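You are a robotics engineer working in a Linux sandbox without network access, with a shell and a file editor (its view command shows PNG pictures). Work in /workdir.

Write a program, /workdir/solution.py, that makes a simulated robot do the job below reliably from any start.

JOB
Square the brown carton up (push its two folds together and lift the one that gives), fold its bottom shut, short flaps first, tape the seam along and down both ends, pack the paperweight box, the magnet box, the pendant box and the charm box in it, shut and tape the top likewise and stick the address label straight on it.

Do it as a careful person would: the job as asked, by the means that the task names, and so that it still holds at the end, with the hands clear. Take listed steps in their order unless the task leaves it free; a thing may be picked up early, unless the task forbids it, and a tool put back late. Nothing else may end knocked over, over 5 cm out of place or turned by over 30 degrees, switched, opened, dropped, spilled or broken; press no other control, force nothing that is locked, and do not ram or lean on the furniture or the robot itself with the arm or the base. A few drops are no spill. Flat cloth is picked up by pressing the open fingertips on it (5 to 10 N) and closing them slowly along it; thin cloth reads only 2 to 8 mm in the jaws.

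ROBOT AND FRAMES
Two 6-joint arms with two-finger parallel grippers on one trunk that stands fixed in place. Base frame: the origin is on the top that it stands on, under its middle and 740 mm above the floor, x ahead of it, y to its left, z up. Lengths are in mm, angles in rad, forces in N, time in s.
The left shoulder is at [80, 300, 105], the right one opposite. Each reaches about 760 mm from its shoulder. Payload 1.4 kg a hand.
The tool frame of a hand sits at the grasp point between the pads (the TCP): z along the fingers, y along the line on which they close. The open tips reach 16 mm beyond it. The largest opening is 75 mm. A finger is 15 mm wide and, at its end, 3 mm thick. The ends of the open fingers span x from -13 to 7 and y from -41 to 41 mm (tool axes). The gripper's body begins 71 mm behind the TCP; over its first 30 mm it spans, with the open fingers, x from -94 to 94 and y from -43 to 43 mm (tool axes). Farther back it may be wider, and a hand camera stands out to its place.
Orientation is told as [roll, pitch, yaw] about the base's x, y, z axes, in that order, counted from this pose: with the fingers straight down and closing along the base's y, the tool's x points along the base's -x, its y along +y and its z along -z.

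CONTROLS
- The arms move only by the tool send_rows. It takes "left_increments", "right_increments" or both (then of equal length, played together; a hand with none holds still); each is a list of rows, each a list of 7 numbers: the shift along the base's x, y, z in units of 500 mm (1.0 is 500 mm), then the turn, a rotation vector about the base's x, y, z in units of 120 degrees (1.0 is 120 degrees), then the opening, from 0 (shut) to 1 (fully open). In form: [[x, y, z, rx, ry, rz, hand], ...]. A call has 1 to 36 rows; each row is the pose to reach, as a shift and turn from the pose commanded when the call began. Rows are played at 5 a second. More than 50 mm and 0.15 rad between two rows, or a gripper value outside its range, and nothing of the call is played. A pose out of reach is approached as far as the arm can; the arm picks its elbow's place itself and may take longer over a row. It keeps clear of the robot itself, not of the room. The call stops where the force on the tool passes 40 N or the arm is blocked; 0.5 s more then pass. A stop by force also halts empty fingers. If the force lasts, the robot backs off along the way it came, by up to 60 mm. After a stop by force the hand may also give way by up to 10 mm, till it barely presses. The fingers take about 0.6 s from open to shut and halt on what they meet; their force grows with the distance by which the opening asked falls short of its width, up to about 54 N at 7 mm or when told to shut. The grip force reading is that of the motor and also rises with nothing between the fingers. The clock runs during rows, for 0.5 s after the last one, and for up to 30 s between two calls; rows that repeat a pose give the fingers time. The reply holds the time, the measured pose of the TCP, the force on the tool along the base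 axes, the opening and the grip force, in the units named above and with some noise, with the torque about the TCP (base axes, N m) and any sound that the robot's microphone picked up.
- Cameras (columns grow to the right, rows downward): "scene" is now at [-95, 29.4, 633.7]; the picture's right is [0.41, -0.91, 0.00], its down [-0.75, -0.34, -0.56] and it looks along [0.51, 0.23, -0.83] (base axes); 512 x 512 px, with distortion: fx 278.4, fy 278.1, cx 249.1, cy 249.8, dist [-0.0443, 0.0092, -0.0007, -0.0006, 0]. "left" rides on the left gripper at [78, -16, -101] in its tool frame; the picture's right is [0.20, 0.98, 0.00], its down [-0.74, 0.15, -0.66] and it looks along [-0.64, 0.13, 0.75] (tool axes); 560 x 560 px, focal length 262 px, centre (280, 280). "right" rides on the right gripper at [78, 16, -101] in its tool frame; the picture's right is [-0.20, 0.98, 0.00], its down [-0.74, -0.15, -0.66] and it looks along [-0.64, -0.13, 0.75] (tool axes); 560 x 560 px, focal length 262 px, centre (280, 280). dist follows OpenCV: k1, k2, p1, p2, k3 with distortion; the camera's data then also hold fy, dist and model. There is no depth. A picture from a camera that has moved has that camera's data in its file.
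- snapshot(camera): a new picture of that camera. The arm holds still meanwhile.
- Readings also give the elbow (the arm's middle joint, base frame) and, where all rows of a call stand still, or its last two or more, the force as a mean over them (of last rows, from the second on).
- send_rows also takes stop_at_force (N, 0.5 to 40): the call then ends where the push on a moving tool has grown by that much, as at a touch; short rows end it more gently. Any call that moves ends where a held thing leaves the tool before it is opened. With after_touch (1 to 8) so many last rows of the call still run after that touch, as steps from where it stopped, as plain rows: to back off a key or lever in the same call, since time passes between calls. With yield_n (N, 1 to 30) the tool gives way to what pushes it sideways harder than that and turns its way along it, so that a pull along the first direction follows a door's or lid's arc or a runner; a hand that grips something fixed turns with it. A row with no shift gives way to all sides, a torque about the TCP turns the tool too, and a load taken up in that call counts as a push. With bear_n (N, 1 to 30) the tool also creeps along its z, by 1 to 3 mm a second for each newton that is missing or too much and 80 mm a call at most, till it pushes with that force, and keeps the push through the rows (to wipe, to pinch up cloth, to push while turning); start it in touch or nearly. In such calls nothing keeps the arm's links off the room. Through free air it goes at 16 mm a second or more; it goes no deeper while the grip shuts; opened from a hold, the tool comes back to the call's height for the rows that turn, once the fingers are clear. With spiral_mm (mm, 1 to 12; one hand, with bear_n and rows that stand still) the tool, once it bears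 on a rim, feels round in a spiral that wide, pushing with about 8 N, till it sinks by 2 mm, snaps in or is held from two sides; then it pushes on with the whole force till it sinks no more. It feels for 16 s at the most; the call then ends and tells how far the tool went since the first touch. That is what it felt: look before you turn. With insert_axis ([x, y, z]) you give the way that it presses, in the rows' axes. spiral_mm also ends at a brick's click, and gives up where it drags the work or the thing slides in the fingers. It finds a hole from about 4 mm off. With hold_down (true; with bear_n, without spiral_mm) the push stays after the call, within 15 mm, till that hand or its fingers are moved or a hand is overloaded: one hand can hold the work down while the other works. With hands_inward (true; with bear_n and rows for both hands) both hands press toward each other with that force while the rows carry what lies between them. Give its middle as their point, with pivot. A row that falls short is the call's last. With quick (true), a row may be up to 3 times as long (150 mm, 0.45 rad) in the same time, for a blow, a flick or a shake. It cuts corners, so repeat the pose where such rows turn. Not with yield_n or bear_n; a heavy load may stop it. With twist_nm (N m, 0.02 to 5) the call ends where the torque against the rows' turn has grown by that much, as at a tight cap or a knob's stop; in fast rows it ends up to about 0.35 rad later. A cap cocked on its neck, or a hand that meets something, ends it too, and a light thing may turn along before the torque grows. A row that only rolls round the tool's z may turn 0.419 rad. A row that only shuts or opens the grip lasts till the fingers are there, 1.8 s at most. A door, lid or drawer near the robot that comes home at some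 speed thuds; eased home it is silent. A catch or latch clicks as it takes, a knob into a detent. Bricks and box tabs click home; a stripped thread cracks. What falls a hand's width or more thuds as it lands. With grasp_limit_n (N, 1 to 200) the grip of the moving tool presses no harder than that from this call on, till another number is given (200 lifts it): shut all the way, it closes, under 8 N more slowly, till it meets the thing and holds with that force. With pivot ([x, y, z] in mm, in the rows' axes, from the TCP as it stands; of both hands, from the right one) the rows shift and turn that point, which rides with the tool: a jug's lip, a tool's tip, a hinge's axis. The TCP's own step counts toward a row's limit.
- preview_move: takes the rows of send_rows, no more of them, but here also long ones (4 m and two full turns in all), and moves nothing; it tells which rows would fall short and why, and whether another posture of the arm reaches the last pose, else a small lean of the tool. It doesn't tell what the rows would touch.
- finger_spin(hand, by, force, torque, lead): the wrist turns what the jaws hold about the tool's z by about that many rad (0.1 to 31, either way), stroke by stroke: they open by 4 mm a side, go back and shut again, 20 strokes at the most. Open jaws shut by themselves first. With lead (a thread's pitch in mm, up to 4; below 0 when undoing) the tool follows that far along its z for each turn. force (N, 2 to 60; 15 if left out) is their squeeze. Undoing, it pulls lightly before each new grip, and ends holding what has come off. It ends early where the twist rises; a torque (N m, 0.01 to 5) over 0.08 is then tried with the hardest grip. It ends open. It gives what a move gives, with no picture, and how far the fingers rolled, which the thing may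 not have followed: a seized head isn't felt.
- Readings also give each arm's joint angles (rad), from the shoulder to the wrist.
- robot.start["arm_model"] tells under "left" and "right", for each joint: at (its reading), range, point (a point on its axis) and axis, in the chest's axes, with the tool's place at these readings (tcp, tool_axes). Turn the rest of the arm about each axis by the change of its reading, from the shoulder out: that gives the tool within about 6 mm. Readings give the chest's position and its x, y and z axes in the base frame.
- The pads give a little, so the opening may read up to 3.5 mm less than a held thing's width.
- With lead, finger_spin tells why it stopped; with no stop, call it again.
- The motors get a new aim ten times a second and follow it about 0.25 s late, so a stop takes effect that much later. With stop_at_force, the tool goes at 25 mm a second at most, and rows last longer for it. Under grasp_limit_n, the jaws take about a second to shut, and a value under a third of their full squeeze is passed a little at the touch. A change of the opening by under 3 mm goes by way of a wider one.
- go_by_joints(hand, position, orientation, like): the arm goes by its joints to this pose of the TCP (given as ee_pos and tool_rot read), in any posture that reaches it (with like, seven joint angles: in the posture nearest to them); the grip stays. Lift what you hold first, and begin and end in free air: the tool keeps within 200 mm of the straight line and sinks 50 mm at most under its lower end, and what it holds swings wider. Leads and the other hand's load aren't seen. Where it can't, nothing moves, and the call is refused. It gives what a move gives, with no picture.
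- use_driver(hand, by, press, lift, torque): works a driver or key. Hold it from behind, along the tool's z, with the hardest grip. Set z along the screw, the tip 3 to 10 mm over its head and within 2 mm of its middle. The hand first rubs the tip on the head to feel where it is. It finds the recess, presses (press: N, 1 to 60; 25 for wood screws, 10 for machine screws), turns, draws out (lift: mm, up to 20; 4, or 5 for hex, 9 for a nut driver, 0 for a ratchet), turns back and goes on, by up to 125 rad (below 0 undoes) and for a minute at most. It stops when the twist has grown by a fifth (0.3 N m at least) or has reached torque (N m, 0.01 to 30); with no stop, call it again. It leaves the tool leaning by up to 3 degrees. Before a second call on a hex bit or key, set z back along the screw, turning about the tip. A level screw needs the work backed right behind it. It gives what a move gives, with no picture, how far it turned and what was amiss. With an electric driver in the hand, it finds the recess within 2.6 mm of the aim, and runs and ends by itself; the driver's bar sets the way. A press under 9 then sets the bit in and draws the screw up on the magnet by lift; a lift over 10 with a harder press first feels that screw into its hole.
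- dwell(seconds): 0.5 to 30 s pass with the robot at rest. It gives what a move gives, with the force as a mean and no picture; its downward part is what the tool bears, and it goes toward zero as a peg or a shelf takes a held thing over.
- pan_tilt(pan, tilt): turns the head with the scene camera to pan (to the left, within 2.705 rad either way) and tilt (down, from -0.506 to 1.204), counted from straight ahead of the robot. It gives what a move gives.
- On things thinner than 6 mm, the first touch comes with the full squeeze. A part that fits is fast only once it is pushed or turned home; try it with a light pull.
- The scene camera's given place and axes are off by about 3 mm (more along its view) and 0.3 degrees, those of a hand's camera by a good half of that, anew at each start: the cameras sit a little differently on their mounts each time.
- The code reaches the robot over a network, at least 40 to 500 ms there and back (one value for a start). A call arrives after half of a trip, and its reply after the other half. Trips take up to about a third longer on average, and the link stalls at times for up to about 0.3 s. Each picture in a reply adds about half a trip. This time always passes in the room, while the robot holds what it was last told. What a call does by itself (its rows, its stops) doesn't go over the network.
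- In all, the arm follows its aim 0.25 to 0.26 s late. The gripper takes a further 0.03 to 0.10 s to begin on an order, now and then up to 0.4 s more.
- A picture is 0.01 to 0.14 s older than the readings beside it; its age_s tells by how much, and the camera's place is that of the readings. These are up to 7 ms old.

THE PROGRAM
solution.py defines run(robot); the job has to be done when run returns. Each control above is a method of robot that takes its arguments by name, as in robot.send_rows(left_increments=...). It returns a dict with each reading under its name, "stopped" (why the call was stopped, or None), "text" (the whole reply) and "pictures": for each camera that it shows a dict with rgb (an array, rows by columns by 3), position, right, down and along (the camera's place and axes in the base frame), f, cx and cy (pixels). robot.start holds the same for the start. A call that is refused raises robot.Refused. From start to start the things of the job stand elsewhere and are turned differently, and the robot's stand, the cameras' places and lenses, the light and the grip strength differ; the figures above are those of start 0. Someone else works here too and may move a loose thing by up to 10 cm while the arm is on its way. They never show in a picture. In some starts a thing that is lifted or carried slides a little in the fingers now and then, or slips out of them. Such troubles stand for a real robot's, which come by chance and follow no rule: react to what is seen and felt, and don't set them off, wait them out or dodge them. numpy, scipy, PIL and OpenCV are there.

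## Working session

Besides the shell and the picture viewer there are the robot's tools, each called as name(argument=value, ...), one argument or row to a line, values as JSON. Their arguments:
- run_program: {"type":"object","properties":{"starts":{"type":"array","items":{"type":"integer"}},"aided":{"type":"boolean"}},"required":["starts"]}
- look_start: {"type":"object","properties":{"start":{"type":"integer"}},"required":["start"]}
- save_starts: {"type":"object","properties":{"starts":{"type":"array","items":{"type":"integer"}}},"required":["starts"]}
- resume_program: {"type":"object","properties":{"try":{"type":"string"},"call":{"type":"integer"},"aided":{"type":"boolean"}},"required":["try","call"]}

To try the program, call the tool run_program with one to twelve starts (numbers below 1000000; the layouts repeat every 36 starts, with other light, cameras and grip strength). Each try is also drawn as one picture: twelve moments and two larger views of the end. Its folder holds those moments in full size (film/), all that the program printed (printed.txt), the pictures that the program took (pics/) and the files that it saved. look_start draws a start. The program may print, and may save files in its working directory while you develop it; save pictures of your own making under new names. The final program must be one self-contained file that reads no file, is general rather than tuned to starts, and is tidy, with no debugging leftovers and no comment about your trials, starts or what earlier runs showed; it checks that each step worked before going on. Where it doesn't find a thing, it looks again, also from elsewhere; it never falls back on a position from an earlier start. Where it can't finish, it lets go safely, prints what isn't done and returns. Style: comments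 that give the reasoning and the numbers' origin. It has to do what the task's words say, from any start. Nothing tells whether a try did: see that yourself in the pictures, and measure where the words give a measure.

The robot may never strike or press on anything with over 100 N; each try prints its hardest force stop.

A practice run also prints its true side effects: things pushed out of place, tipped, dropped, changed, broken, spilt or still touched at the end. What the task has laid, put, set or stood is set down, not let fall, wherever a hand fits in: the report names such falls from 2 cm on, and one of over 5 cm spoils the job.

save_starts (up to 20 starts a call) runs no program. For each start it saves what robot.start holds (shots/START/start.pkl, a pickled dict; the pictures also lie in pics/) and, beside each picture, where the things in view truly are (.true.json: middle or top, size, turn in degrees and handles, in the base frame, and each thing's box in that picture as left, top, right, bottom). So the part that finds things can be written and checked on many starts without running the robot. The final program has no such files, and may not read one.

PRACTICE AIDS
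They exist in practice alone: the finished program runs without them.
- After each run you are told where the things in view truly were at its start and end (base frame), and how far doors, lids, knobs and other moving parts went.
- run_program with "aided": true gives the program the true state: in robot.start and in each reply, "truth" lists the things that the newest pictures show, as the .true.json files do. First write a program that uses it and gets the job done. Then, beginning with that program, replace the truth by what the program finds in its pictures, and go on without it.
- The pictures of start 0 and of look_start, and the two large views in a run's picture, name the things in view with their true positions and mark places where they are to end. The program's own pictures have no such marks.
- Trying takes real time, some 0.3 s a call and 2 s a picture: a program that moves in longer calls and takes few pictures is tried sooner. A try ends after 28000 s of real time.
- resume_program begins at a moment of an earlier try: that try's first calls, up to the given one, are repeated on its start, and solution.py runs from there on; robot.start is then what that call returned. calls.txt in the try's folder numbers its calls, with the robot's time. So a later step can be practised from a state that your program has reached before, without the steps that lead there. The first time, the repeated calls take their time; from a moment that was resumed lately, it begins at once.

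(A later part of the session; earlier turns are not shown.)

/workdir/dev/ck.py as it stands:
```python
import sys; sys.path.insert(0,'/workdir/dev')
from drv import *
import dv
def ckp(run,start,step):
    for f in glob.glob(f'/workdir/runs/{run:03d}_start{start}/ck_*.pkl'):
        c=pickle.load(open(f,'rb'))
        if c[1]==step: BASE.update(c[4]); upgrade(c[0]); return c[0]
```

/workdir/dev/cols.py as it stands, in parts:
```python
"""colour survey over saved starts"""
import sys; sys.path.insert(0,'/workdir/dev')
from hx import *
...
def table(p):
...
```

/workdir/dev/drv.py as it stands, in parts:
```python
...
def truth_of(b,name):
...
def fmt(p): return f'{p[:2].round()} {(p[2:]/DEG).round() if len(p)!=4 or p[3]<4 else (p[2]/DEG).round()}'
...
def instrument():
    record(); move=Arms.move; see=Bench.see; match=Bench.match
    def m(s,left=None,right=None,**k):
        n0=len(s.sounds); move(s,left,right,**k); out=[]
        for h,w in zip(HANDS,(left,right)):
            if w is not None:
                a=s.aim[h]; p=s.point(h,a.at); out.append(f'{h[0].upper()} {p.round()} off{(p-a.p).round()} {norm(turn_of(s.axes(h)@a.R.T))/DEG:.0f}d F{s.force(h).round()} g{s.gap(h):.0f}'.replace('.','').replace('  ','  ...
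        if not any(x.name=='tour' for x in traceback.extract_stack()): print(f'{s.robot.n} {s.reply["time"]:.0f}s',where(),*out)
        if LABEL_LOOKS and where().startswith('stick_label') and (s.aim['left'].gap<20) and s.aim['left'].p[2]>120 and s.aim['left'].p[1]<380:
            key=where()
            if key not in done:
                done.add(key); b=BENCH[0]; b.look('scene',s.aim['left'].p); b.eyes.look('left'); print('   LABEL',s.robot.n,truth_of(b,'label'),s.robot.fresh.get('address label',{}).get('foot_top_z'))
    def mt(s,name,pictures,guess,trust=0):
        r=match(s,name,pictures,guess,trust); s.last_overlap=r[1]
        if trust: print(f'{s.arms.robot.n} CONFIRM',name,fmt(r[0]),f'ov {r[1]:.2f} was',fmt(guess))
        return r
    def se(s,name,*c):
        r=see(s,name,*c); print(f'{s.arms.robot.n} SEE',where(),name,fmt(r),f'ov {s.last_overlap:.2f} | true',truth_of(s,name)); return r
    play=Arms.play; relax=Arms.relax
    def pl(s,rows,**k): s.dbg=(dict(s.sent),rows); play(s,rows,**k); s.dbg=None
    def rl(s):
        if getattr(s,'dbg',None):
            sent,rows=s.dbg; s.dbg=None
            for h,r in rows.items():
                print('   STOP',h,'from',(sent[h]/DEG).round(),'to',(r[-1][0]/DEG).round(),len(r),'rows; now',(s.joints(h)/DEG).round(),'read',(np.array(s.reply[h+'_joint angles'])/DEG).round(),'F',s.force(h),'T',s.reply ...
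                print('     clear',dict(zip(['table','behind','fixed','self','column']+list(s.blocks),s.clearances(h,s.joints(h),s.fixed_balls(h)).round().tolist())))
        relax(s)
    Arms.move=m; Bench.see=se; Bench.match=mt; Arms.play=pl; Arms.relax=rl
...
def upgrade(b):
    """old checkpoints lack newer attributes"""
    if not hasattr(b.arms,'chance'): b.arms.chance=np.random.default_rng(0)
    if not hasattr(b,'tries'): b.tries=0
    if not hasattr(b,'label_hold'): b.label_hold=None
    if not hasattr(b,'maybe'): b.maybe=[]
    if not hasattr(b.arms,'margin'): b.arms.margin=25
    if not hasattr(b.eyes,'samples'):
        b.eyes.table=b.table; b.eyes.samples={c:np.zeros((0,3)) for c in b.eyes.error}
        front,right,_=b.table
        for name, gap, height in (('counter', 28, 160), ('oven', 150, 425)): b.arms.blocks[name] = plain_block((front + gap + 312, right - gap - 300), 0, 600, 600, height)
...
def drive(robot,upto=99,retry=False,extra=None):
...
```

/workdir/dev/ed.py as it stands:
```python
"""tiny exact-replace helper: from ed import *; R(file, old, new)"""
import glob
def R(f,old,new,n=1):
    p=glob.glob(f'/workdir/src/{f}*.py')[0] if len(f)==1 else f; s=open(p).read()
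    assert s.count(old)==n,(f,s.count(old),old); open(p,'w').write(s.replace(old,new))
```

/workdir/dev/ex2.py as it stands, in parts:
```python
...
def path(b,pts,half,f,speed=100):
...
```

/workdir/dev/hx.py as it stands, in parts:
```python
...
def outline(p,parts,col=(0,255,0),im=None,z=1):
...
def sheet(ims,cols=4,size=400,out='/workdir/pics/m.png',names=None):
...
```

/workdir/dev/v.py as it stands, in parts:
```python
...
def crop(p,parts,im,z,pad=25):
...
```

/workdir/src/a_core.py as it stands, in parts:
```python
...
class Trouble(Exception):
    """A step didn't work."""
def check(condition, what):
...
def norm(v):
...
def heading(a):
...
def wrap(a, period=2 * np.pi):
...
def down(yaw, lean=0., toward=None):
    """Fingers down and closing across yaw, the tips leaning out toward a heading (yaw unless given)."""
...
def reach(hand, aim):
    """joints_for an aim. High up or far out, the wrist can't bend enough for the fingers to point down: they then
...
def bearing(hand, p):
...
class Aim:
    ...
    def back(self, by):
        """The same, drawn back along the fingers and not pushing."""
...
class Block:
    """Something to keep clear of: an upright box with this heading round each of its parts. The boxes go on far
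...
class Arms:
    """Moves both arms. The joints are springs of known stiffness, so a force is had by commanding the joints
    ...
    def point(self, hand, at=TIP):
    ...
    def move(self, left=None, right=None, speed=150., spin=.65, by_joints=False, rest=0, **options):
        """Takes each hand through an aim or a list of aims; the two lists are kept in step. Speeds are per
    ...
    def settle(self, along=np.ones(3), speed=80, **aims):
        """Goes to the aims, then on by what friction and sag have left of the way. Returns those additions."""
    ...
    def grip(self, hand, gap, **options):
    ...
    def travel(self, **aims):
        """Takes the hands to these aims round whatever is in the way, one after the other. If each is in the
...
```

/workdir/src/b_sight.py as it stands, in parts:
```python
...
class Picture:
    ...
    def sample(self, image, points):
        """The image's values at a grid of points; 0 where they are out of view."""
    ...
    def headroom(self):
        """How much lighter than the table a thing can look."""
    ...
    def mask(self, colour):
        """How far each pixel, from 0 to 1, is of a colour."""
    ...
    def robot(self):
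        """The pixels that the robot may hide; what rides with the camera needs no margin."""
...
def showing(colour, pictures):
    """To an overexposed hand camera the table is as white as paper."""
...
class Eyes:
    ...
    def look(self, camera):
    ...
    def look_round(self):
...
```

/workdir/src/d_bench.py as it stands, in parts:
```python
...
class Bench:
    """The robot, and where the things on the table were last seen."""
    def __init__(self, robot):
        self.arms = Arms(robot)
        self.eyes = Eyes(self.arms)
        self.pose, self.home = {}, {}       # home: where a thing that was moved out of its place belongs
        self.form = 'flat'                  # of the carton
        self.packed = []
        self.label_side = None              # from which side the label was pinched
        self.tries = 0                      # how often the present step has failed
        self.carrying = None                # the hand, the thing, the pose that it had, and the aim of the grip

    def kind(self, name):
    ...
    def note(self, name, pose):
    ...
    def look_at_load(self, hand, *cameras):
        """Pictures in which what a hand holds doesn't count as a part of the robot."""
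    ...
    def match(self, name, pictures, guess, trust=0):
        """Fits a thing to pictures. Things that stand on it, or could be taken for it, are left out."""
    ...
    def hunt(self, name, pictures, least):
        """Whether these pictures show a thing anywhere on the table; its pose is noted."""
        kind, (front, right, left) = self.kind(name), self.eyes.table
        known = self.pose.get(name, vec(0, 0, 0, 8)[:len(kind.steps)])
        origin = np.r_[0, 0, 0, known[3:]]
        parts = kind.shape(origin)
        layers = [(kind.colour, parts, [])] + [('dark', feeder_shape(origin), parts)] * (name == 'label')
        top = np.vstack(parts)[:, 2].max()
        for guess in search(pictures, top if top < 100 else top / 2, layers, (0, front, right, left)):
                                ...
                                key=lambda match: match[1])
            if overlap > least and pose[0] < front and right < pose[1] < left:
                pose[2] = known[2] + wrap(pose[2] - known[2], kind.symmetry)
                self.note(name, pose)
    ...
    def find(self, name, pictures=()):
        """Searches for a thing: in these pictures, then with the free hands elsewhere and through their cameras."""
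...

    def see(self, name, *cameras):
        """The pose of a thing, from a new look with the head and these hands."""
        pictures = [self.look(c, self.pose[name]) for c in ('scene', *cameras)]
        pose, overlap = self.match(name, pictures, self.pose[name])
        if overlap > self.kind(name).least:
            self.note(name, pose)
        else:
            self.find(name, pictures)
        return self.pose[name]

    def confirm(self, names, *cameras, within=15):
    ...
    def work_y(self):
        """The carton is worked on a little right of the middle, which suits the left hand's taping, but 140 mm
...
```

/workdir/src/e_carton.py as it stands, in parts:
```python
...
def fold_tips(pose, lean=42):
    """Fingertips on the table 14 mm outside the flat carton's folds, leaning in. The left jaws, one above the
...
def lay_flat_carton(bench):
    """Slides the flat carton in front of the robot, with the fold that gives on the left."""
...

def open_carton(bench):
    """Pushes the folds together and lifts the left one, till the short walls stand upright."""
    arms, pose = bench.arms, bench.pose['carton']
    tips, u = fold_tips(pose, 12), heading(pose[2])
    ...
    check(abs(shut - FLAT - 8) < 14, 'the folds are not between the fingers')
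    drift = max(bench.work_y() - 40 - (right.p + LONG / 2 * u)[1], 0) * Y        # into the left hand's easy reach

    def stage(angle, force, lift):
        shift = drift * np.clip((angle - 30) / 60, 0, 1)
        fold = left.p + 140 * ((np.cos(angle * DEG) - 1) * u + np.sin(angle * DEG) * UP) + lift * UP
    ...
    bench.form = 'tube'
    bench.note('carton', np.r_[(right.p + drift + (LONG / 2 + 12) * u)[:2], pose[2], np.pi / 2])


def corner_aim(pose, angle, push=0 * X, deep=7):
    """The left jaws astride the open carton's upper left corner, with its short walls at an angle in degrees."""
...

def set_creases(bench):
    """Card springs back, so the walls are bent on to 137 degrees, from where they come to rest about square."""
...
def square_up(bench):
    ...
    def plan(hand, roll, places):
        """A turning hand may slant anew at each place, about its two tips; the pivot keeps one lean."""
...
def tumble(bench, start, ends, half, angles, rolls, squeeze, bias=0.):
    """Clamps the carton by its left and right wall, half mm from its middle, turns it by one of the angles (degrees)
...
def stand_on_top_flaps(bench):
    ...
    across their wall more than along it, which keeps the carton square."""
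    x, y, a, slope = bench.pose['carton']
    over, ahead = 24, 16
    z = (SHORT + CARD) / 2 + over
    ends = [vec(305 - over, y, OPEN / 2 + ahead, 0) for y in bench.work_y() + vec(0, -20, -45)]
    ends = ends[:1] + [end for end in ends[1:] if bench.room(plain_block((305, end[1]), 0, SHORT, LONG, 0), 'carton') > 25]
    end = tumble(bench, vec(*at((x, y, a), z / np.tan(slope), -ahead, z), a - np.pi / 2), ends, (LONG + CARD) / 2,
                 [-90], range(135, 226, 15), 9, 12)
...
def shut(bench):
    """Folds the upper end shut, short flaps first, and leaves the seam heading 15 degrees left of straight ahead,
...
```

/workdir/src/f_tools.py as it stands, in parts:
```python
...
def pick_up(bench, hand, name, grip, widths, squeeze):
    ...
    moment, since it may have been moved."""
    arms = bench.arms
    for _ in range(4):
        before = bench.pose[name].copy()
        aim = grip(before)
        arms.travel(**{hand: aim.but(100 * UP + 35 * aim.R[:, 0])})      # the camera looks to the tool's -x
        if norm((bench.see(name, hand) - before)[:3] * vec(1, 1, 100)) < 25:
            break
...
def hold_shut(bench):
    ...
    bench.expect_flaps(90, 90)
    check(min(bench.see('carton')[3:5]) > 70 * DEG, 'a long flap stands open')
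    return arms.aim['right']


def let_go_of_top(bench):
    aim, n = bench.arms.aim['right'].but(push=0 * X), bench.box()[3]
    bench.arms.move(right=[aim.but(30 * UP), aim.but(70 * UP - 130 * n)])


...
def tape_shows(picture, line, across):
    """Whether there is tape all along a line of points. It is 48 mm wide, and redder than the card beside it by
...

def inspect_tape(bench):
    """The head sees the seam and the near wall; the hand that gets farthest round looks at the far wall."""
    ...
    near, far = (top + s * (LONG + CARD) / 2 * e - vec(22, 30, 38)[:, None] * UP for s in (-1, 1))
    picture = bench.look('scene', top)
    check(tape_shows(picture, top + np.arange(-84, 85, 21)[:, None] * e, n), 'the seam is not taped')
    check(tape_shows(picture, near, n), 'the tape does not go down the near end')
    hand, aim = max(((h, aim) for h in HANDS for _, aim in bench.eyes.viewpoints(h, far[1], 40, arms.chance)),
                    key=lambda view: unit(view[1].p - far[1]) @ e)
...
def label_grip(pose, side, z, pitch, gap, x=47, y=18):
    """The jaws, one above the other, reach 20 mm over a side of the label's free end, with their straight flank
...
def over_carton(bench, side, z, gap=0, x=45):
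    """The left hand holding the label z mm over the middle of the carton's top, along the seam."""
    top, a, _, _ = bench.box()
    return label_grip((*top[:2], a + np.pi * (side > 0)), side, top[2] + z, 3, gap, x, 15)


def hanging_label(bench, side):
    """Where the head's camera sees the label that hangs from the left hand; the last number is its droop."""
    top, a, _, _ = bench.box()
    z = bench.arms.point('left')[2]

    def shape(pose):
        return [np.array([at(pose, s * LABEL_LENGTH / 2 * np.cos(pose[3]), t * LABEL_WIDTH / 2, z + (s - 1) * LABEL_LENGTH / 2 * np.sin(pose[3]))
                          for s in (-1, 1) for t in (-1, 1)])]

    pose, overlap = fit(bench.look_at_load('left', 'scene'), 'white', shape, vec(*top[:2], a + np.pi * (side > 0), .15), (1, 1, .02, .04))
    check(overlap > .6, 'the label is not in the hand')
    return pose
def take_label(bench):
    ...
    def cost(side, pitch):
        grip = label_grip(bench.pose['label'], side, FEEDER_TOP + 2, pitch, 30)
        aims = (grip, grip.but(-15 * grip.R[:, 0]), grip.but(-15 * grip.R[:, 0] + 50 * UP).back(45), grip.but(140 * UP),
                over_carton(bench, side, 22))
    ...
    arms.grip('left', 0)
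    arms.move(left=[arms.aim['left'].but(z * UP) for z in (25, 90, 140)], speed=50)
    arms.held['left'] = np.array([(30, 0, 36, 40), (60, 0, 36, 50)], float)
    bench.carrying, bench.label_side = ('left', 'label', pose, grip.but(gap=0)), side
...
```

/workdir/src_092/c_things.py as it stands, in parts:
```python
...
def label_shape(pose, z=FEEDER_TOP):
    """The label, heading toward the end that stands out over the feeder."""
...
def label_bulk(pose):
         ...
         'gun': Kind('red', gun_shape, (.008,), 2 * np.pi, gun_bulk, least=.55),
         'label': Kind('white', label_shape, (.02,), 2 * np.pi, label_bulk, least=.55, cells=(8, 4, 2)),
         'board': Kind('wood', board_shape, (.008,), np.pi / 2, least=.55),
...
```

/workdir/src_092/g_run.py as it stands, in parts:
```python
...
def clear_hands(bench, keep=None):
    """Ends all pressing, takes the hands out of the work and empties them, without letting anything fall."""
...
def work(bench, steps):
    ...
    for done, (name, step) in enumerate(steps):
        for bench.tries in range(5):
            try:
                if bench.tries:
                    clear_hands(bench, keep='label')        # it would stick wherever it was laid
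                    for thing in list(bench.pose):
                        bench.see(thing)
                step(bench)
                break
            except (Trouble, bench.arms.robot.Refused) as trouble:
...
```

```bash
cd /workdir && cat > /tmp/p5.py <<'EOF'
import sys; sys.path.insert(0,'/workdir/dev')
from ed import *
R('c','''label_bulk, least=.55,''','''label_bulk, least=.7,''')
R('d','''        self.packed = []
''','''        self.maybe = []                     # other forms and poses that a step under way may leave it in
        self.packed = []
''')
R('d','''            if overlap > least and pose[0] < front and right < pose[1] < left:
''','''            if name == 'label':
                overlap = min(overlap, fit(pictures, 'dark', feeder_shape, pose, (0, 0, 0), label_shape(pose), (5,), 1)[1] + .2)
            if overlap > least and pose[0] < front and right < pose[1] < left:
''')
R('d','''    def see(self, name, *cameras):
        """The pose of a thing, from a new look with the head and these hands."""
        pictures = [self.look(c, self.pose[name]) for c in ('scene', *cameras)]
        pose, overlap = self.match(name, pictures, self.pose[name])
        if overlap > self.kind(name).least:
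            self.note(name, pose)
        else:
            self.find(name, pictures)
        return self.pose[name]
''','''    def update(self, name, pictures, trust=0):
        pose, overlap = self.match(name, pictures, self.pose[name], trust)
        if overlap > self.kind(name).least:
            self.note(name, pose)
        else:
            self.find(name, pictures)

    def see(self, name, *cameras):
        """The pose of a thing, from a new look with the head and these hands."""
        self.update(name, [self.look(c, self.pose[name]) for c in ('scene', *cameras)])
        return self.pose[name]

    def guesses(self):
        """The forms and poses that the carton may have after a step has failed. Flaps rest open, half open or shut."""
        for form, pose in [(self.form, self.pose['carton']), *self.maybe]:
            if form in ('flat', 'tube'):
                yield form, pose
            else:
                for flaps in ((0, 0, 0), (0, 0, 85), (47, 47, 87), (90, 90, 90)):
                    yield form, np.r_[pose[:3], vec(*flaps) * DEG, pose[6]]

    def review(self):
        """Finds out anew how all things lie."""
        pictures, fits = self.eyes.look_round(), []
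        for self.form, guess in list(self.guesses()):
            pose, overlap = self.match('carton', pictures, guess)
            if self.form != 'tube' or pose[3] > 7 * DEG:        # any flatter, and it is flat
                fits.append((overlap, self.form, pose))
        _, self.form, pose = max(fits, key=lambda option: option[0])
        self.note('carton', pose)
        for name in list(self.pose):
            self.update(name, pictures, trust=1)
''')
R('g','''    arms = bench.arms
    for h in HANDS:
        pinches''','''    arms = bench.arms
    if 'carton' in bench.pose:      # flaps may have sprung up
        parts = [part for form, pose in bench.guesses() for part in KINDS[form].shape(pose)]
        arms.blocks['carton'] = Block([np.vstack(parts)], bench.pose['carton'][2])
    for h in HANDS:
        pinches''')
R('g','''        for bench.tries in range(5):
            try:
                if bench.tries:
                    clear_hands(bench, keep='label')        # it would stick wherever it was laid
                    for thing in list(bench.pose):
                        bench.see(thing)
                step(bench)
''','''        bench.maybe = []
        for bench.tries in range(5):
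            bench.arms.margin = 25 + 8 * bench.tries        # that leads to other poses than those that failed
            try:
                if bench.tries:
                    clear_hands(bench, keep='label')        # it would stick wherever it was laid
                if bench.tries and done:
                    bench.review()
                step(bench)
''')
# carton
R('e','''    drift = max(bench.work_y() - 40 - (right.p + LONG / 2 * u)[1], 0) * Y        # into the left hand's easy reach
''','''    drift = max(bench.work_y() - 40 - (right.p + LONG / 2 * u)[1], 0) * Y        # into the left hand's easy reach
    middle = right.p + (LONG / 2 + 12) * u          # of the wall that stays down
    bench.maybe = [('flat', pose)] + [('tube', np.r_[middle[:2], pose[2], angle * DEG]) for angle in (25, 60)]
''')
R('e','''    bench.note('carton', np.r_[(right.p + drift + (LONG / 2 + 12) * u)[:2], pose[2], np.pi / 2])
''','''    bench.note('carton', np.r_[(middle + drift)[:2], pose[2], np.pi / 2])
''')
R('e','''def set_creases(bench):''','''def raise_walls(bench):
    """Brings the walls of a half-open carton upright, with the right finger behind the fold that stays down."""
    arms, pose = bench.arms, bench.pose['carton']
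    u, start = heading(pose[2]), min(pose[3] / DEG, 90)
    stop = fold_tips(np.r_[at(pose, (FLAT - LONG) / 2)[:2], pose[2]])['right']
    arms.travel(left=corner_aim(pose, start, deep=-50), right=stop.but(50 * UP - 10 * u))
    extra = arms.settle(left=corner_aim(pose, start, deep=-25))['left']
    arms.move(left=corner_aim(pose, start).but(extra), right=[stop.but(-5 * u), stop.but(8 * u, push=u - 3 * UP)], speed=60)
    arms.move(left=[corner_aim(pose, angle, -np.interp(angle, (10, 70), (8, 3)) * u) for angle in np.linspace(start, 90, 5)],
              right=stop.but(8 * u, push=3 * u - 4 * UP), speed=60)


def set_creases(bench):''')
R('e','''    open_carton(bench)
    set_creases(bench)
''','''    if bench.form == 'flat':
        lay_flat_carton(bench)
        open_carton(bench)
    else:
        raise_walls(bench)
    set_creases(bench)
''')
R('e','''    x, y, a, slope = bench.pose['carton']
    over, ahead = 24, 16
''','''    if bench.form == 'upturned':        # a failed attempt may leave it standing, or let its walls sink
        return
    if bench.form == 'flat' or abs(bench.pose['carton'][3] - np.pi / 2) > 22 * DEG:
        square_up(bench)
    x, y, a, slope = bench.pose['carton']
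    over, ahead = 24, 16
''')
R('e','''    end = tumble(bench, vec(*at((x, y, a), z / np.tan(slope)''','''    bench.maybe = [('upturned', vec(305, ends[0][1], np.pi / 2, 0, 0, 0, 0)), ('flat', np.r_[at((x, y, a), (FLAT - LONG) / 2)[:2], a])]
    end = tumble(bench, vec(*at((x, y, a), z / np.tan(slope)''')
R('e','''    bench.see('carton')
    top, a, _, _ = bench.box()
    z = 98
    ends = [vec(310, bench.work_y() + dy, ON_FLAPS - z, 0) for dy in (0, 35)]
    end = tumble(bench, vec(*top[:2], z, a), ends, (SHORT + CARD) / 2, [180, -180], range(15, 226, 15), 7)
    bench.form = 'upright'
    bench.note('carton', (*end[:2], 0, 0, 0, 0, 0))
''','''    place, z = bench.see('carton')[:3], 98
    # A failed attempt may leave it upright already. Its outline is the same then, but there is no tape on top.
    if bench.form == 'upturned' and (not bench.tries or seam_is_taped(bench)):
        ends = [vec(310, bench.work_y() + dy, ON_FLAPS - z, 0) for dy in (0, 35)]
        end = tumble(bench, vec(*place[:2], z, place[2]), ends, (SHORT + CARD) / 2, [180, -180], range(15, 226, 15), 7)
        place = end[[0, 1, 3]]
    bench.form = 'upright'
    bench.note('carton', (*place, 0, 0, 0, 0))
''')
R('f','''def inspect_tape(bench):''','''def seam_is_taped(bench):
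    top, _, e, n = bench.box()
    return tape_shows(bench.look('scene', top), top + np.arange(-84, 85, 21)[:, None] * e, n)


def inspect_tape(bench):''')
R('f','''    picture = bench.look('scene', top)
    check(tape_shows(picture, top + np.arange(-84, 85, 21)[:, None] * e, n), 'the seam is not taped')
    check(tape_shows(picture, near, n), 'the tape does not go down the near end')
''','''    check(seam_is_taped(bench), 'the seam is not taped')
    check(tape_shows(bench.look('scene', top), near, n), 'the tape does not go down the near end')
''')
# label
R('f','''    """The left hand holding the label z mm over the middle of the carton's top, along the seam."""
    top, a, _, _ = bench.box()
    return label_grip((*top[:2], a + np.pi * (side > 0)), side, top[2] + z, 3, gap, x, 15)
''','''    """The left hand holding the label z mm over the middle of the carton's top, along the seam. The fingers are as
    level as the elbow's range allows."""
    top, a, _, _ = bench.box()
    pose = *top[:2], a + np.pi * (side > 0)
    pitch = next((p for p in (3, 9) if reach('left', label_grip(pose, side, top[2] + 22, p, 0, 85, 15))[1] > .03), 15)
    return label_grip(pose, side, top[2] + z, pitch, gap, x, 15)
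''')
R('f','''    """Where the head's camera sees the label that hangs from the left hand; the last number is its droop."""
    top, a, _, _ = bench.box()
    z = bench.arms.point('left')[2]

    def shape(pose):
        return [np.array([at(pose, s * LABEL_LENGTH / 2 * np.cos(pose[3]), t * LABEL_WIDTH / 2, z + (s - 1) * LABEL_LENGTH / 2 * np.sin(pose[3]))
                          for s in (-1, 1) for t in (-1, 1)])]

    pose, overlap = fit(bench.look_at_load('left', 'scene'), 'white', shape, vec(*top[:2], a + np.pi * (side > 0), .15), (1, 1, .02, .04))
''','''    """Where the head's camera sees the label that hangs from the left hand. From the pinched corner it droops by
    about 0.25 rad along its length, and by the pose's last number across."""
    top, a, _, _ = bench.box()
    z = bench.arms.point('left')[2]

    def shape(pose):
        return [np.array([at(pose, x * np.cos(.25), y * np.cos(pose[3]), z + (x - 47) * np.sin(.25) - (side * y + 22) * np.sin(pose[3]))
                          for x in (-LABEL_LENGTH / 2, LABEL_LENGTH / 2) for y in (-LABEL_WIDTH / 2, LABEL_WIDTH / 2)])]

    pose, overlap = fit(bench.look_at_load('left', 'scene'), 'white', shape, vec(*top[:2], a + np.pi * (side > 0), .25), (1, 1, .02, .04))
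''')
R('f','''    arms.move(left=[arms.aim['left'].but(z * UP) for z in (25, 90, 140)], speed=50)
''','''    homeward = -heading(bearing('left', grip.p))
    arms.move(left=[arms.aim['left'].but(shift) for shift in (25 * UP, 90 * UP, 140 * UP + 40 * homeward)], speed=50)
''')
R('f','''.back(45), grip.but(140 * UP),''','''.back(45), grip.but(100 * UP),''')
R('/workdir/dev/drv.py','''if not hasattr(b,'label_hold'): b.label_hold=None''','''if not hasattr(b,'label_side'): b.label_side=None''')
R('/workdir/dev/drv.py','''    play=Arms.play; relax=Arms.relax
''','''    review=Bench.review
    def rv(s):
        try: review(s)
        finally:
            s.arms.robot.fresh=s.arms.robot.T; print('REVIEW',s.form)
            for k,p in s.pose.items(): print('  ',k,fmt(p),'|',truth_of(s,k))
    Bench.review=rv
    play=Arms.play; relax=Arms.relax
''')
R('/workdir/dev/drv.py','''        if trust: print(''','''        if trust and not any(x.name=='review' for x in traceback.extract_stack()): print(''')
EOF
python /tmp/p5.py; cat > /tmp/t4.py <<'EOF'
import sys; sys.path.insert(0,'/workdir/dev')
from cols import *
from multiprocessing import Pool
def one(n):
    p=pictures(n)['scene']; p.table=table(p)[0]
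    if 'address label' not in p.truth: return None
    L=p.truth['address label']; tp=vec(*L['centre'][:2],L['yaw']*DEG-np.pi/2)
    pose,ov=fit([p],'white',label_shape,tp,(1,1,.02),(),(8,4,2))
    d=fit([p], 'dark', feeder_shape, pose, (0, 0, 0), label_shape(pose), (5,), 1)[1]
    d2=fit([p], 'dark', feeder_shape, pose+vec(0,0,np.pi), (0, 0, 0), label_shape(pose), (5,), 1)[1]
    vis=p.sample(1-p.robot(),np.array([[at(tp,x,y,75) for x in range(-50,51,10)] for y in range(-30,31,10)])).mean()
    return n,vis,ov,d,d2,norm(pose[:2]-tp[:2]),wrap(pose[2]-tp[2])/DEG
r=np.array([x for x in Pool(2).map(one,sorted(int(x) for x in os.listdir('/workdir/shots'))) if x]); np.set_printoptions(precision=2)
print(len(r)); print(np.percentile(r[:,1:],[0,5,50,95,100],axis=0)); print(r[np.argsort(r[:,2])[:5]]); print(r[np.argsort(r[:,3])[:4]])
EOF
python /tmp/t4.py
```

```text
100
[[ 0.99  0.66  0.5   0.3   0.83 -3.72]
 [ 1.    0.85  0.79  0.37  2.   -1.13]
 [ 1.    0.92  0.85  0.41  5.15 -0.14]
 [ 1.    0.95  0.89  0.49 11.89  0.82]
 [ 1.    0.97  0.91  0.51 18.88  1.63]]
[[516.     1.     0.66   0.55   0.32   6.23   1.63]
 [ 14.     1.     0.67   0.5    0.3   16.94  -3.72]
 [540.     1.     0.83   0.86   0.43  17.64  -1.05]
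 [ 28.     1.     0.83   0.84   0.41   6.08  -0.49]
 [  1.     1.     0.84   0.86   0.49   7.33   0.7 ]]
[[ 14.     1.     0.67   0.5    0.3   16.94  -3.72]
 [516.     1.     0.66   0.55   0.32   6.23   1.63]
 [ 12.     1.     0.92   0.66   0.36   7.    -0.06]
 [554.     1.     0.9    0.72   0.38   4.49  -0.36]]
```

```bash
cd /workdir && cat > /tmp/t5.py <<'EOF'
import sys; sys.path.insert(0,'/workdir/dev')
from cols import *
from v import crop
ims=[]
for n in (14,516):
    p=pictures(n)['scene']; p.table=table(p)[0]
    L=p.truth['address label']; tp=vec(*L['centre'][:2],L['yaw']*DEG-np.pi/2)
    pose,ov=fit([p],'white',label_shape,tp,(1,1,.02),(),(8,4,2)); print(n,tp,p.headroom())
    im=outline(p,label_bulk(pose),z=4); ims.append(crop(p,label_bulk(pose),im,4))
    m=np.dstack([p.mask('white'),p.mask('dark'),p.robot()]).astype(np.uint8)*255; ims.append(crop(p,label_bulk(pose),cv2.resize(m,None,fx=4,fy=4),4))
sheet(ims,cols=4,size=280)
EOF
python /tmp/t5.py
```

```text
14 [258. 675.   0.] 0.42481044924226197
516 [258. 675.   0.] 0.6254544655081311
```

View /workdir/pics/m.png

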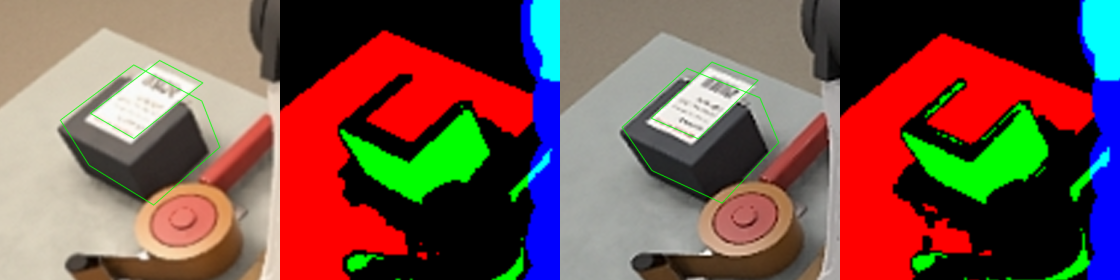

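```bash
cd /workdir && cat > /tmp/p6.py <<'EOF'
import sys; sys.path.insert(0,'/workdir/dev')
from ed import *
R('a','import contextlib\n','import contextlib\nimport copy\n')
R('b','''def showing(colour, pictures):
    """To an overexposed hand camera the table is as white as paper."""
    return [p for p in pictures if colour != 'white' or p.camera == 'scene' or p.headroom() > .08]
''','''def lit_as_at(place, pictures):
    """The pictures with the table taken to be as light as it is round a place, where a lamp may shine on it. Those
    of a hand's camera are left out if that is as white as paper."""
    ring, pictures = at(place) + np.array([r * CIRCLE for r in (110, 140, 170)]), [copy.copy(p) for p in pictures]
    for p in pictures:
        p.table = p.table + max(np.percentile(p.sample((p.log - p.table).mean(2) * (1 - p.robot()), ring), 75), 0)
    return [p for p in pictures if p.camera == 'scene' or p.headroom() > .08]
''')
R('b','''    pictures = showing(colour, pictures)
''','')
R('b','''for p in showing(colour, pictures)]''','''for p in pictures]''')
R('d','''        if name == 'board':     # in warm''','''        if name == 'label':
            pictures = lit_as_at(guess, pictures)
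        if name == 'board':     # in warm''')
R('d','''fit(pictures, 'dark', feeder_shape, pose, (0, 0, 0), label_shape(pose), (5,), 1)[1] + .2)''','''fit(pictures, 'dark', feeder_shape, pose, (0, 0, 0), label_shape(pose), (5,), 1)[1] + .3)''')
EOF
python /tmp/p6.py; sed -i 's/pose,ov=fit(\[p\],/p0=p; p=lit_as_at(tp,[p])[0]; pose,ov=fit([p],/' /tmp/t4.py; python /tmp/t4.py; python /tmp/t3.py | cut -d'|' -f1-4
```

```text
100
[[ 0.99  0.79  0.78  0.37  0.83 -3.32]
 [ 1.    0.84  0.8   0.38  1.91 -1.24]
 [ 1.    0.91  0.85  0.41  4.99 -0.15]
 [ 1.    0.95  0.89  0.49 11.4   0.85]
 [ 1.    0.97  0.91  0.52 18.69  1.63]]
[[ 35.     1.     0.79   0.82   0.41   9.78  -3.32]
 [ 12.     1.     0.81   0.79   0.4    6.26   1.08]
 [527.     1.     0.83   0.86   0.44   2.92   0.  ]
 [540.     1.     0.83   0.86   0.43  17.64  -1.05]
 [ 28.     1.     0.83   0.84   0.41   6.08  -0.49]]
[[518.     1.     0.9    0.78   0.39  15.13   0.83]
 [ 14.     1.     0.84   0.78   0.4    8.74  -0.65]
 [  9.     1.     0.92   0.78   0.43   5.65   0.05]
 [ 12.     1.     0.81   0.79   0.4    6.26   1.08]]
16 head 0.51 | [-2. -1.] 1 ov 0.96 | [ 0. -0.] -0 ov 0.94 | [-3. -1.] 2 ov 0.98 
110 head 0.14 | [4. 4.] 1 ov 0.93 | [ 3. -1.] 0 ov 0.87 | [4. 5.] -1 ov 0.98 
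190 head 0.61 | [ 2. -1.] -0 ov 0.94 | [ 3. -2.] -1 ov 0.96 | [ 0. -0.] 0 ov 0.95 
235 head 0.04 | [2. 1.] -0 ov 0.00 | [2. 1.] -0 ov 0.00 |
284 head 0.46 | [-2. -3.] 2 ov 0.96 | [-0. -3.] -1 ov 0.92 | [-3. -3.] 2 ov 0.96 
293 head 0.26 | [-1.  1.] -1 ov 0.95 | [5. 1.] 11 ov 0.48 | [-1.  1.] -1 ov 0.97 
367 head 0.48 | [-4. -2.] -1 ov 0.93 | [2. 2.] 0 ov 0.55 | [-4. -2.] -1 ov 0.94 
```

```bash
cd /workdir && python - <<'EOF'
import sys; sys.path.insert(0,'/workdir/dev')
from ed import *
R('d','''            if name == 'label':
                overlap = min(overlap, fit(pictures, 'dark', feeder_shape, pose, (0, 0, 0), label_shape(pose), (5,), 1)[1] + .3)
''','''            if name == 'label':         # the feeder must be under it
                _, feeder = fit(lit_as_at(pose, pictures), 'dark', feeder_shape, pose, (0, 0, 0), label_shape(pose), (5,), 1)
                overlap = min(overlap, feeder + .1)
''')
R('/workdir/dev/plan.py',"dv.fit=lambda","dv.seam_is_taped=lambda b:True; dv.fit=lambda")
EOF
(python dev/plan.py $(seq 0 17) | grep -v ^tumble > /tmp/pa.txt &  python dev/plan.py $(seq 18 35) | grep -v ^tumble > /tmp/pb.txt; wait); cat /tmp/pa.txt /tmp/pb.txt | cut -c1-250; for s in 110 235 3 148; do echo $s $(grep CHECKPOINT runs/092_start$s/log.txt | awk '{printf "%s:%s ",$4,$(NF-4)}'); done
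```

```text
0 [7] roll_tape.r.fixed=5 [9] pack_one.r.limit=4 [12] roll_tape.r.fixed=5
1 [7] roll_tape.r.fixed=5 [9] pack_one.r.limit=4 [12] roll_tape.r.fixed=5
2 [7] roll_tape.r.fixed=5 [9] pack_one.r.limit=4 [12] roll_tape.r.fixed=5
3 [7] roll_tape.r.fixed=5 [9] pack_one.r.limit=4 [12] roll_tape.r.fixed=5 [13] take_label.l.colum=-8
4 [7] pick_up.l.label=4 roll_tape.r.fixed=5 put_gun.l.label=4 [9] pack_one.r.limit=4 [12] pick_up.l.label=4 roll_tape.r.fixed=5 put_gun.l.label=4
5 [7] roll_tape.r.fixed=5 [9] pack_one.r.limit=4 [12] roll_tape.r.fixed=5
6 [7] roll_tape.r.fixed=5 [9] pack_one.r.limit=7 [12] roll_tape.r.fixed=5
7 [7] roll_tape.r.fixed=5 [9] pack_one.r.limit=8 [12] roll_tape.r.fixed=5
8 [7] roll_tape.r.fixed=5 [9] pack_one.r.limit=4 [12] roll_tape.r.fixed=5
9 [7] roll_tape.r.fixed=5 [9] pack_one.r.limit=4 [12] roll_tape.r.fixed=5
10 [7] roll_tape.r.fixed=5 [9] pack_one.r.limit=4 [12] roll_tape.l.fixed=7 roll_tape.r.fixed=5
11 [7] roll_tape.r.fixed=5 [9] pack_one.r.limit=4 [12] roll_tape.r.fixed=5
12 [7] pick_up.l.label=4 roll_tape.r.fixed=5 put_gun.l.label=4 [9] pack_one.r.limit=4 [12] pick_up.l.label=4 roll_tape.r.fixed=5 put_gun.l.label=4
13 [7] roll_tape.r.fixed=5 [9] pack_one.r.limit=4 [12] roll_tape.r.fixed=5
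14 [7] pick_up.l.label=4 roll_tape.r.fixed=5 put_gun.l.label=4 [9] pack_one.r.limit=4 [12] pick_up.l.label=4 roll_tape.r.fixed=5 put_gun.l.label=4
15 [7] roll_tape.r.fixed=5 [9] pack_one.r.limit=4 [12] roll_tape.r.fixed=5
16 [1] pick_up.l.label=4 [7] roll_tape.r.fixed=5 [9] pick_up*.r.limit=8 pack_one.r.limit=4 [10] fold_short_flaps*.r.colum=2 fold_short_flaps.r.colum=-9 [11] swing*.r.colum=5 [12] roll_tape.r.fixed=5 [14] put_gun.l.label=4
17 [7] roll_tape.r.fixed=5 [9] pack_one.r.limit=4 [12] roll_tape.r.fixed=5
18 [7] roll_tape.r.fixed=5 [9] pack_one.r.limit=7 [12] roll_tape.r.fixed=5
19 [7] pick_up.l.label=8 roll_tape.r.fixed=5 put_gun.l.label=8 [9] pack_one.r.limit=7 [12] pick_up.l.label=8 roll_tape.r.fixed=5 put_gun.l.label=8
20 [7] roll_tape.r.fixed=5 [9] pack_one.r.limit=4 [12] roll_tape.r.fixed=5
21 [7] roll_tape.r.fixed=5 [9] pack_one.r.limit=4 [12] roll_tape.r.fixed=5
22 [7] roll_tape.r.fixed=5 [9] pick_up*.r.limit=5 pack_one.r.limit=5 [10] fold_short_flaps*.r.colum=2 fold_short_flaps.r.colum=-8 [11] swing*.r.colum=-4 [12] roll_tape.r.fixed=5
23 [7] roll_tape.r.fixed=5 [9] pack_one.r.limit=4 [12] roll_tape.r.fixed=5
24 [7] roll_tape.r.fixed=5 [9] pack_one.r.limit=4 [12] roll_tape.r.fixed=5
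25 [7] roll_tape.r.fixed=5 [9] pack_one.r.limit=4 [12] roll_tape.r.fixed=5
26 [7] pick_up.l.label=4 roll_tape.r.fixed=5 put_gun.l.label=4 [9] pack_one.r.limit=4 [12] pick_up.l.label=4 roll_tape.r.fixed=5 put_gun.l.label=4
27 [7] roll_tape.r.fixed=5 [9] pack_one.r.limit=4 [12] roll_tape.r.fixed=5
28 [7] roll_tape.r.fixed=5 [9] pack_one.r.limit=4 [12] roll_tape.r.fixed=5
29 [1] pick_up.l.label=4 [7] roll_tape.r.fixed=5 [9] pack_one.r.limit=4 [10] fold_short_flaps*.r.colum=2 fold_short_flaps.r.colum=-9 [11] swing*.r.colum=5 [12] roll_tape.r.fixed=5 [14] put_gun.l.label=4
30 [7] roll_tape.r.fixed=5 [9] pack_one.r.limit=8 [12] roll_tape.r.fixed=5
31 [7] roll_tape.r.fixed=5 [12] roll_tape.r.fixed=5
32 [7] roll_tape.r.fixed=5 [12] roll_tape.l.fixed=6 roll_tape.r.fixed=5
33 [7] roll_tape.r.fixed=5 [9] pack_one.r.limit=7 [12] roll_tape.r.fixed=5
34 [7] roll_tape.r.fixed=5 [9] pack_one.r.limit=6 [12] roll_tape.r.fixed=5
35 [7] roll_tape.r.fixed=5 [12] roll_tape.r.fixed=5
110 1:75 2:102 3:119 4:139 5:153 6:167 7:188 8:251 9:268 10:361 11:375 12:400 13:463 14:507
235 1:76 2:101 3:118 4:137 5:151 6:165 7:185 8:247 9:264 10:358 11:372 12:397 13:460
3 1:79 2:103 3:150 4:206 5:293 6:307 7:327 8:390 9:406 10:501 11:515 12:541
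148 1:74 2:100 3:116 4:135 5:149 6:163 7:183 8:244 9:261
```

```bash
cd /workdir && cat > solution.py <<'EOF'
import sys; sys.path.insert(0,'/workdir/dev')
from drv import *
import dv
def run(robot):
    t=robot.start['time']
    if t<300:
        chk=dv.check; n={}
        def check(c,what):
            n[what]=n.get(what,0)+1
            if what in('the fold does not give','the carton has slipped from the hands') and n[what]==1: raise Trouble('TEST '+what)
            chk(c,what)
        dv.check=check; drive(robot,upto=6,retry=True)
    elif t<600: drive(robot,upto=10,retry=True)
    else: drive(robot,retry=True)
EOF
```

```text
(no output)
```

resume_program(
  try="092_start110",
  call=119,
  aided=true,
)

```text
start 110: the program ran to its end; ended at 346 s after 73 calls; force stops 0; side effects: order goods was pushed out of place; picture: runs/098_start110/film.png
truly, at the start (base frame, mm): paperweight box middle [362.0, -132.0, 28.0], turned 105.0 degrees; brown carton inside top [346.0, 175.0, 74.0], turned 94.0 degrees; magnet box middle [340.0, -35.0, 28.0], turned 97.0 degrees; pendant box middle [264.0, -154.0, 28.0], turned 100.0 degrees; charm box middle [242.0, -56.0, 28.0], turned 108.0 degrees; address label middle [319.0, 660.0, 75.0], turned 121.0 degrees; brown carton back bottom flap middle [378.0, 317.0, 11.0], turned to 0.0 degrees (shut 90.0, open 0.0); brown carton back wall middle [292.0, 312.0, 11.0], turned to 178.0 degrees (shut 90.0, open 0.0); brown carton front bottom flap middle [388.0, 178.0, 2.0], turned to 0.0 degrees (shut 90.0, open 0.0); brown carton left bottom flap middle [386.0, 147.0, 8.0], turned to 0.0 degrees (shut 90.0, open 0.0); brown carton left wall middle [303.0, 142.0, 8.0], turned to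 2.0 degrees (shut 90.0, open 0.0); brown carton back top flap middle [206.0, 306.0, 11.0], turned to 0.0 degrees (shut 90.0, open 0.0); goods board middle [302.0, -94.0, 4.0], turned 102.0 degrees; brown carton front top flap middle [215.0, 166.0, 2.0], turned to 0.0 degrees (shut 90.0, open 0.0); brown carton left top flap middle [221.0, 136.0, 8.0], turned to 0.0 degrees (shut 90.0, open 0.0); red tape gun middle [224.0, 468.0, 29.0], turned -176.0 degrees
truly, at the end (base frame, mm): paperweight box middle [381.0, -374.0, 28.0], turned 109.0 degrees; brown carton inside top [388.0, -107.0, 74.0], turned 103.0 degrees; magnet box middle [354.0, -277.0, 28.0], turned 100.0 degrees; pendant box middle [284.0, -400.0, 28.0], turned 103.0 degrees; charm box middle [258.0, -304.0, 28.0], turned 111.0 degrees; address label middle [319.0, 660.0, 75.0], turned 121.0 degrees; goods board middle [319.0, -339.0, 4.0], turned 105.0 degrees; brown carton right wall middle [307.0, 49.0, 7.0], turned to 4.5 degrees (shut 90.0, open 0.0); brown carton back wall middle [314.0, 19.0, 17.0], turned to 175.5 degrees (shut 90.0, open 0.0); brown carton right bottom flap middle [387.0, 67.0, 7.0], turned to -0.0 degrees (shut 90.0, open 0.0); brown carton left top flap middle [271.0, -165.0, 11.0], turned to 0.4 degrees (shut 90.0, open 0.0); brown carton back top flap middle [230.0, 0.0, 17.0], turned to 0.0 degrees (shut 90.0, open 0.0); brown carton back bottom flap middle [398.0, 38.0, 16.0], turned to 0.5 degrees (shut 90.0, open 0.0); brown carton left wall middle [351.0, -147.0, 11.0], turned to 4.5 degrees (shut 90.0, open 0.0); red tape gun middle [224.0, 468.0, 29.0], turned -176.0 degrees; brown carton front top flap middle [261.0, -136.0, 2.0], turned to 0.0 degrees (shut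 90.0, open 0.0)
truly, parts that move: brown carton back bottom flap turns from 90 (shut) to 0 (open) degrees: 0 at the start, 0 to 0.6 on the way, 0.5 at the end; brown carton back wall turns from 90 (shut) to 0 (open) degrees: 178 at the start, 146 to 178 on the way, 175.5 at the end; brown carton front bottom flap turns from 90 (shut) to 0 (open) degrees: 0 at the start, 0 to 0.6 on the way, 0.5 at the end; brown carton left bottom flap turns from 90 (shut) to 0 (open) degrees: 0 at the start, 0 to 0 on the way, -0 at the end; brown carton left wall turns from 90 (shut) to 0 (open) degrees: 2 at the start, 2 to 34 on the way, 4.5 at the end; brown carton back top flap turns from 90 (shut) to 0 (open) degrees: 0 at the start, 0 to 0 on the way, 0 at the end; brown carton front top flap turns from 90 (shut) to 0 (open) degrees: 0 at the start, 0 to 0 on the way, 0 at the end; brown carton left top flap turns from 90 (shut) to 0 (open) degrees: 0 at the start, 0 to 0.5 on the way, 0.4 at the end
```

resume_program(
  try="092_start235",
  call=460,
  aided=true,
)

```text
start 235: the program ran to its end; ended at 870 s after 95 calls; force stops 0; side effects: none; picture: runs/099_start235/film.png
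truly, at the start (base frame, mm): paperweight box middle [323.0, -124.0, 28.0], turned 159.0 degrees; brown carton inside top [284.0, 143.0, 74.0], turned 101.0 degrees; magnet box middle [232.0, -84.0, 28.0], turned 151.0 degrees; pendant box middle [283.0, -216.0, 28.0], turned 154.0 degrees; charm box middle [191.0, -175.0, 28.0], turned 162.0 degrees; address label middle [242.0, 586.0, 75.0], turned 76.0 degrees; brown carton back bottom flap middle [297.0, 288.0, 11.0], turned to 0.0 degrees (shut 90.0, open 0.0); brown carton front bottom flap middle [324.0, 151.0, 2.0], turned to 0.0 degrees (shut 90.0, open 0.0); brown carton back wall middle [212.0, 271.0, 11.0], turned to 178.0 degrees (shut 90.0, open 0.0); brown carton left bottom flap middle [327.0, 121.0, 8.0], turned to 0.0 degrees (shut 90.0, open 0.0); goods board middle [257.0, -150.0, 4.0], turned 156.0 degrees; red tape gun middle [214.0, 436.0, 29.0], turned -178.0 degrees; brown carton left wall middle [246.0, 104.0, 8.0], turned to 2.0 degrees (shut 90.0, open 0.0); brown carton back top flap middle [128.0, 254.0, 11.0], turned to 0.0 degrees (shut 90.0, open 0.0); brown carton front top flap middle [155.0, 117.0, 2.0], turned to 0.0 degrees (shut 90.0, open 0.0); brown carton left top flap middle [165.0, 88.0, 8.0], turned to 0.0 degrees (shut 90.0, open 0.0)
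truly, at the end (base frame, mm): brown carton middle [311.0, 57.0, 52.0], turned -169.0 degrees; address label middle [285.0, 126.0, 105.0], turned -79.0 degrees; red tape gun middle [217.0, 442.0, 29.0], turned -177.0 degrees; brown carton back top flap middle [283.0, 161.0, 103.0], turned to 90.0 degrees (shut 90.0, open 0.0); brown carton back wall middle [276.0, 196.0, 52.0], turned to 92.8 degrees (shut 90.0, open 0.0); label feeder middle [217.0, 592.0, 38.0], turned 76.0 degrees; brown carton right top flap middle [228.0, 115.0, 98.0], turned to 91.2 degrees (shut 90.0, open 0.0); brown carton front top flap middle [304.0, 92.0, 103.0], turned to 90.3 degrees (shut 90.0, open 0.0); goods board middle [260.0, -150.0, 4.0], turned 157.0 degrees; brown carton right wall middle [193.0, 106.0, 52.0], turned to 87.2 degrees (shut 90.0, open 0.0)
truly, parts that move: brown carton back bottom flap turns from 90 (shut) to 0 (open) degrees: 0 at the start, 0 to 90.4 on the way, 90 at the end; brown carton front bottom flap turns from 90 (shut) to 0 (open) degrees: 0 at the start, -0.3 to 90.4 on the way, 90 at the end; brown carton back wall turns from 90 (shut) to 0 (open) degrees: 178 at the start, 45 to 178 on the way, 92.8 at the end; brown carton left bottom flap turns from 90 (shut) to 0 (open) degrees: 0 at the start, 0 to 172 on the way, 89.7 at the end; brown carton left wall turns from 90 (shut) to 0 (open) degrees: 2 at the start, 2 to 135 on the way, 87.2 at the end; brown carton back top flap turns from 90 (shut) to 0 (open) degrees: 0 at the start, -0.3 to 90.3 on the way, 90 at the end; brown carton front top flap turns from 90 (shut) to 0 (open) degrees: 0 at the start, -0.4 to 90.4 on the way, 90.3 at the end; brown carton left top flap turns from 90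 (shut) to 0 (open) degrees: 0 at the start, -1.5 to 130.1 on the way, 90 at the end
```

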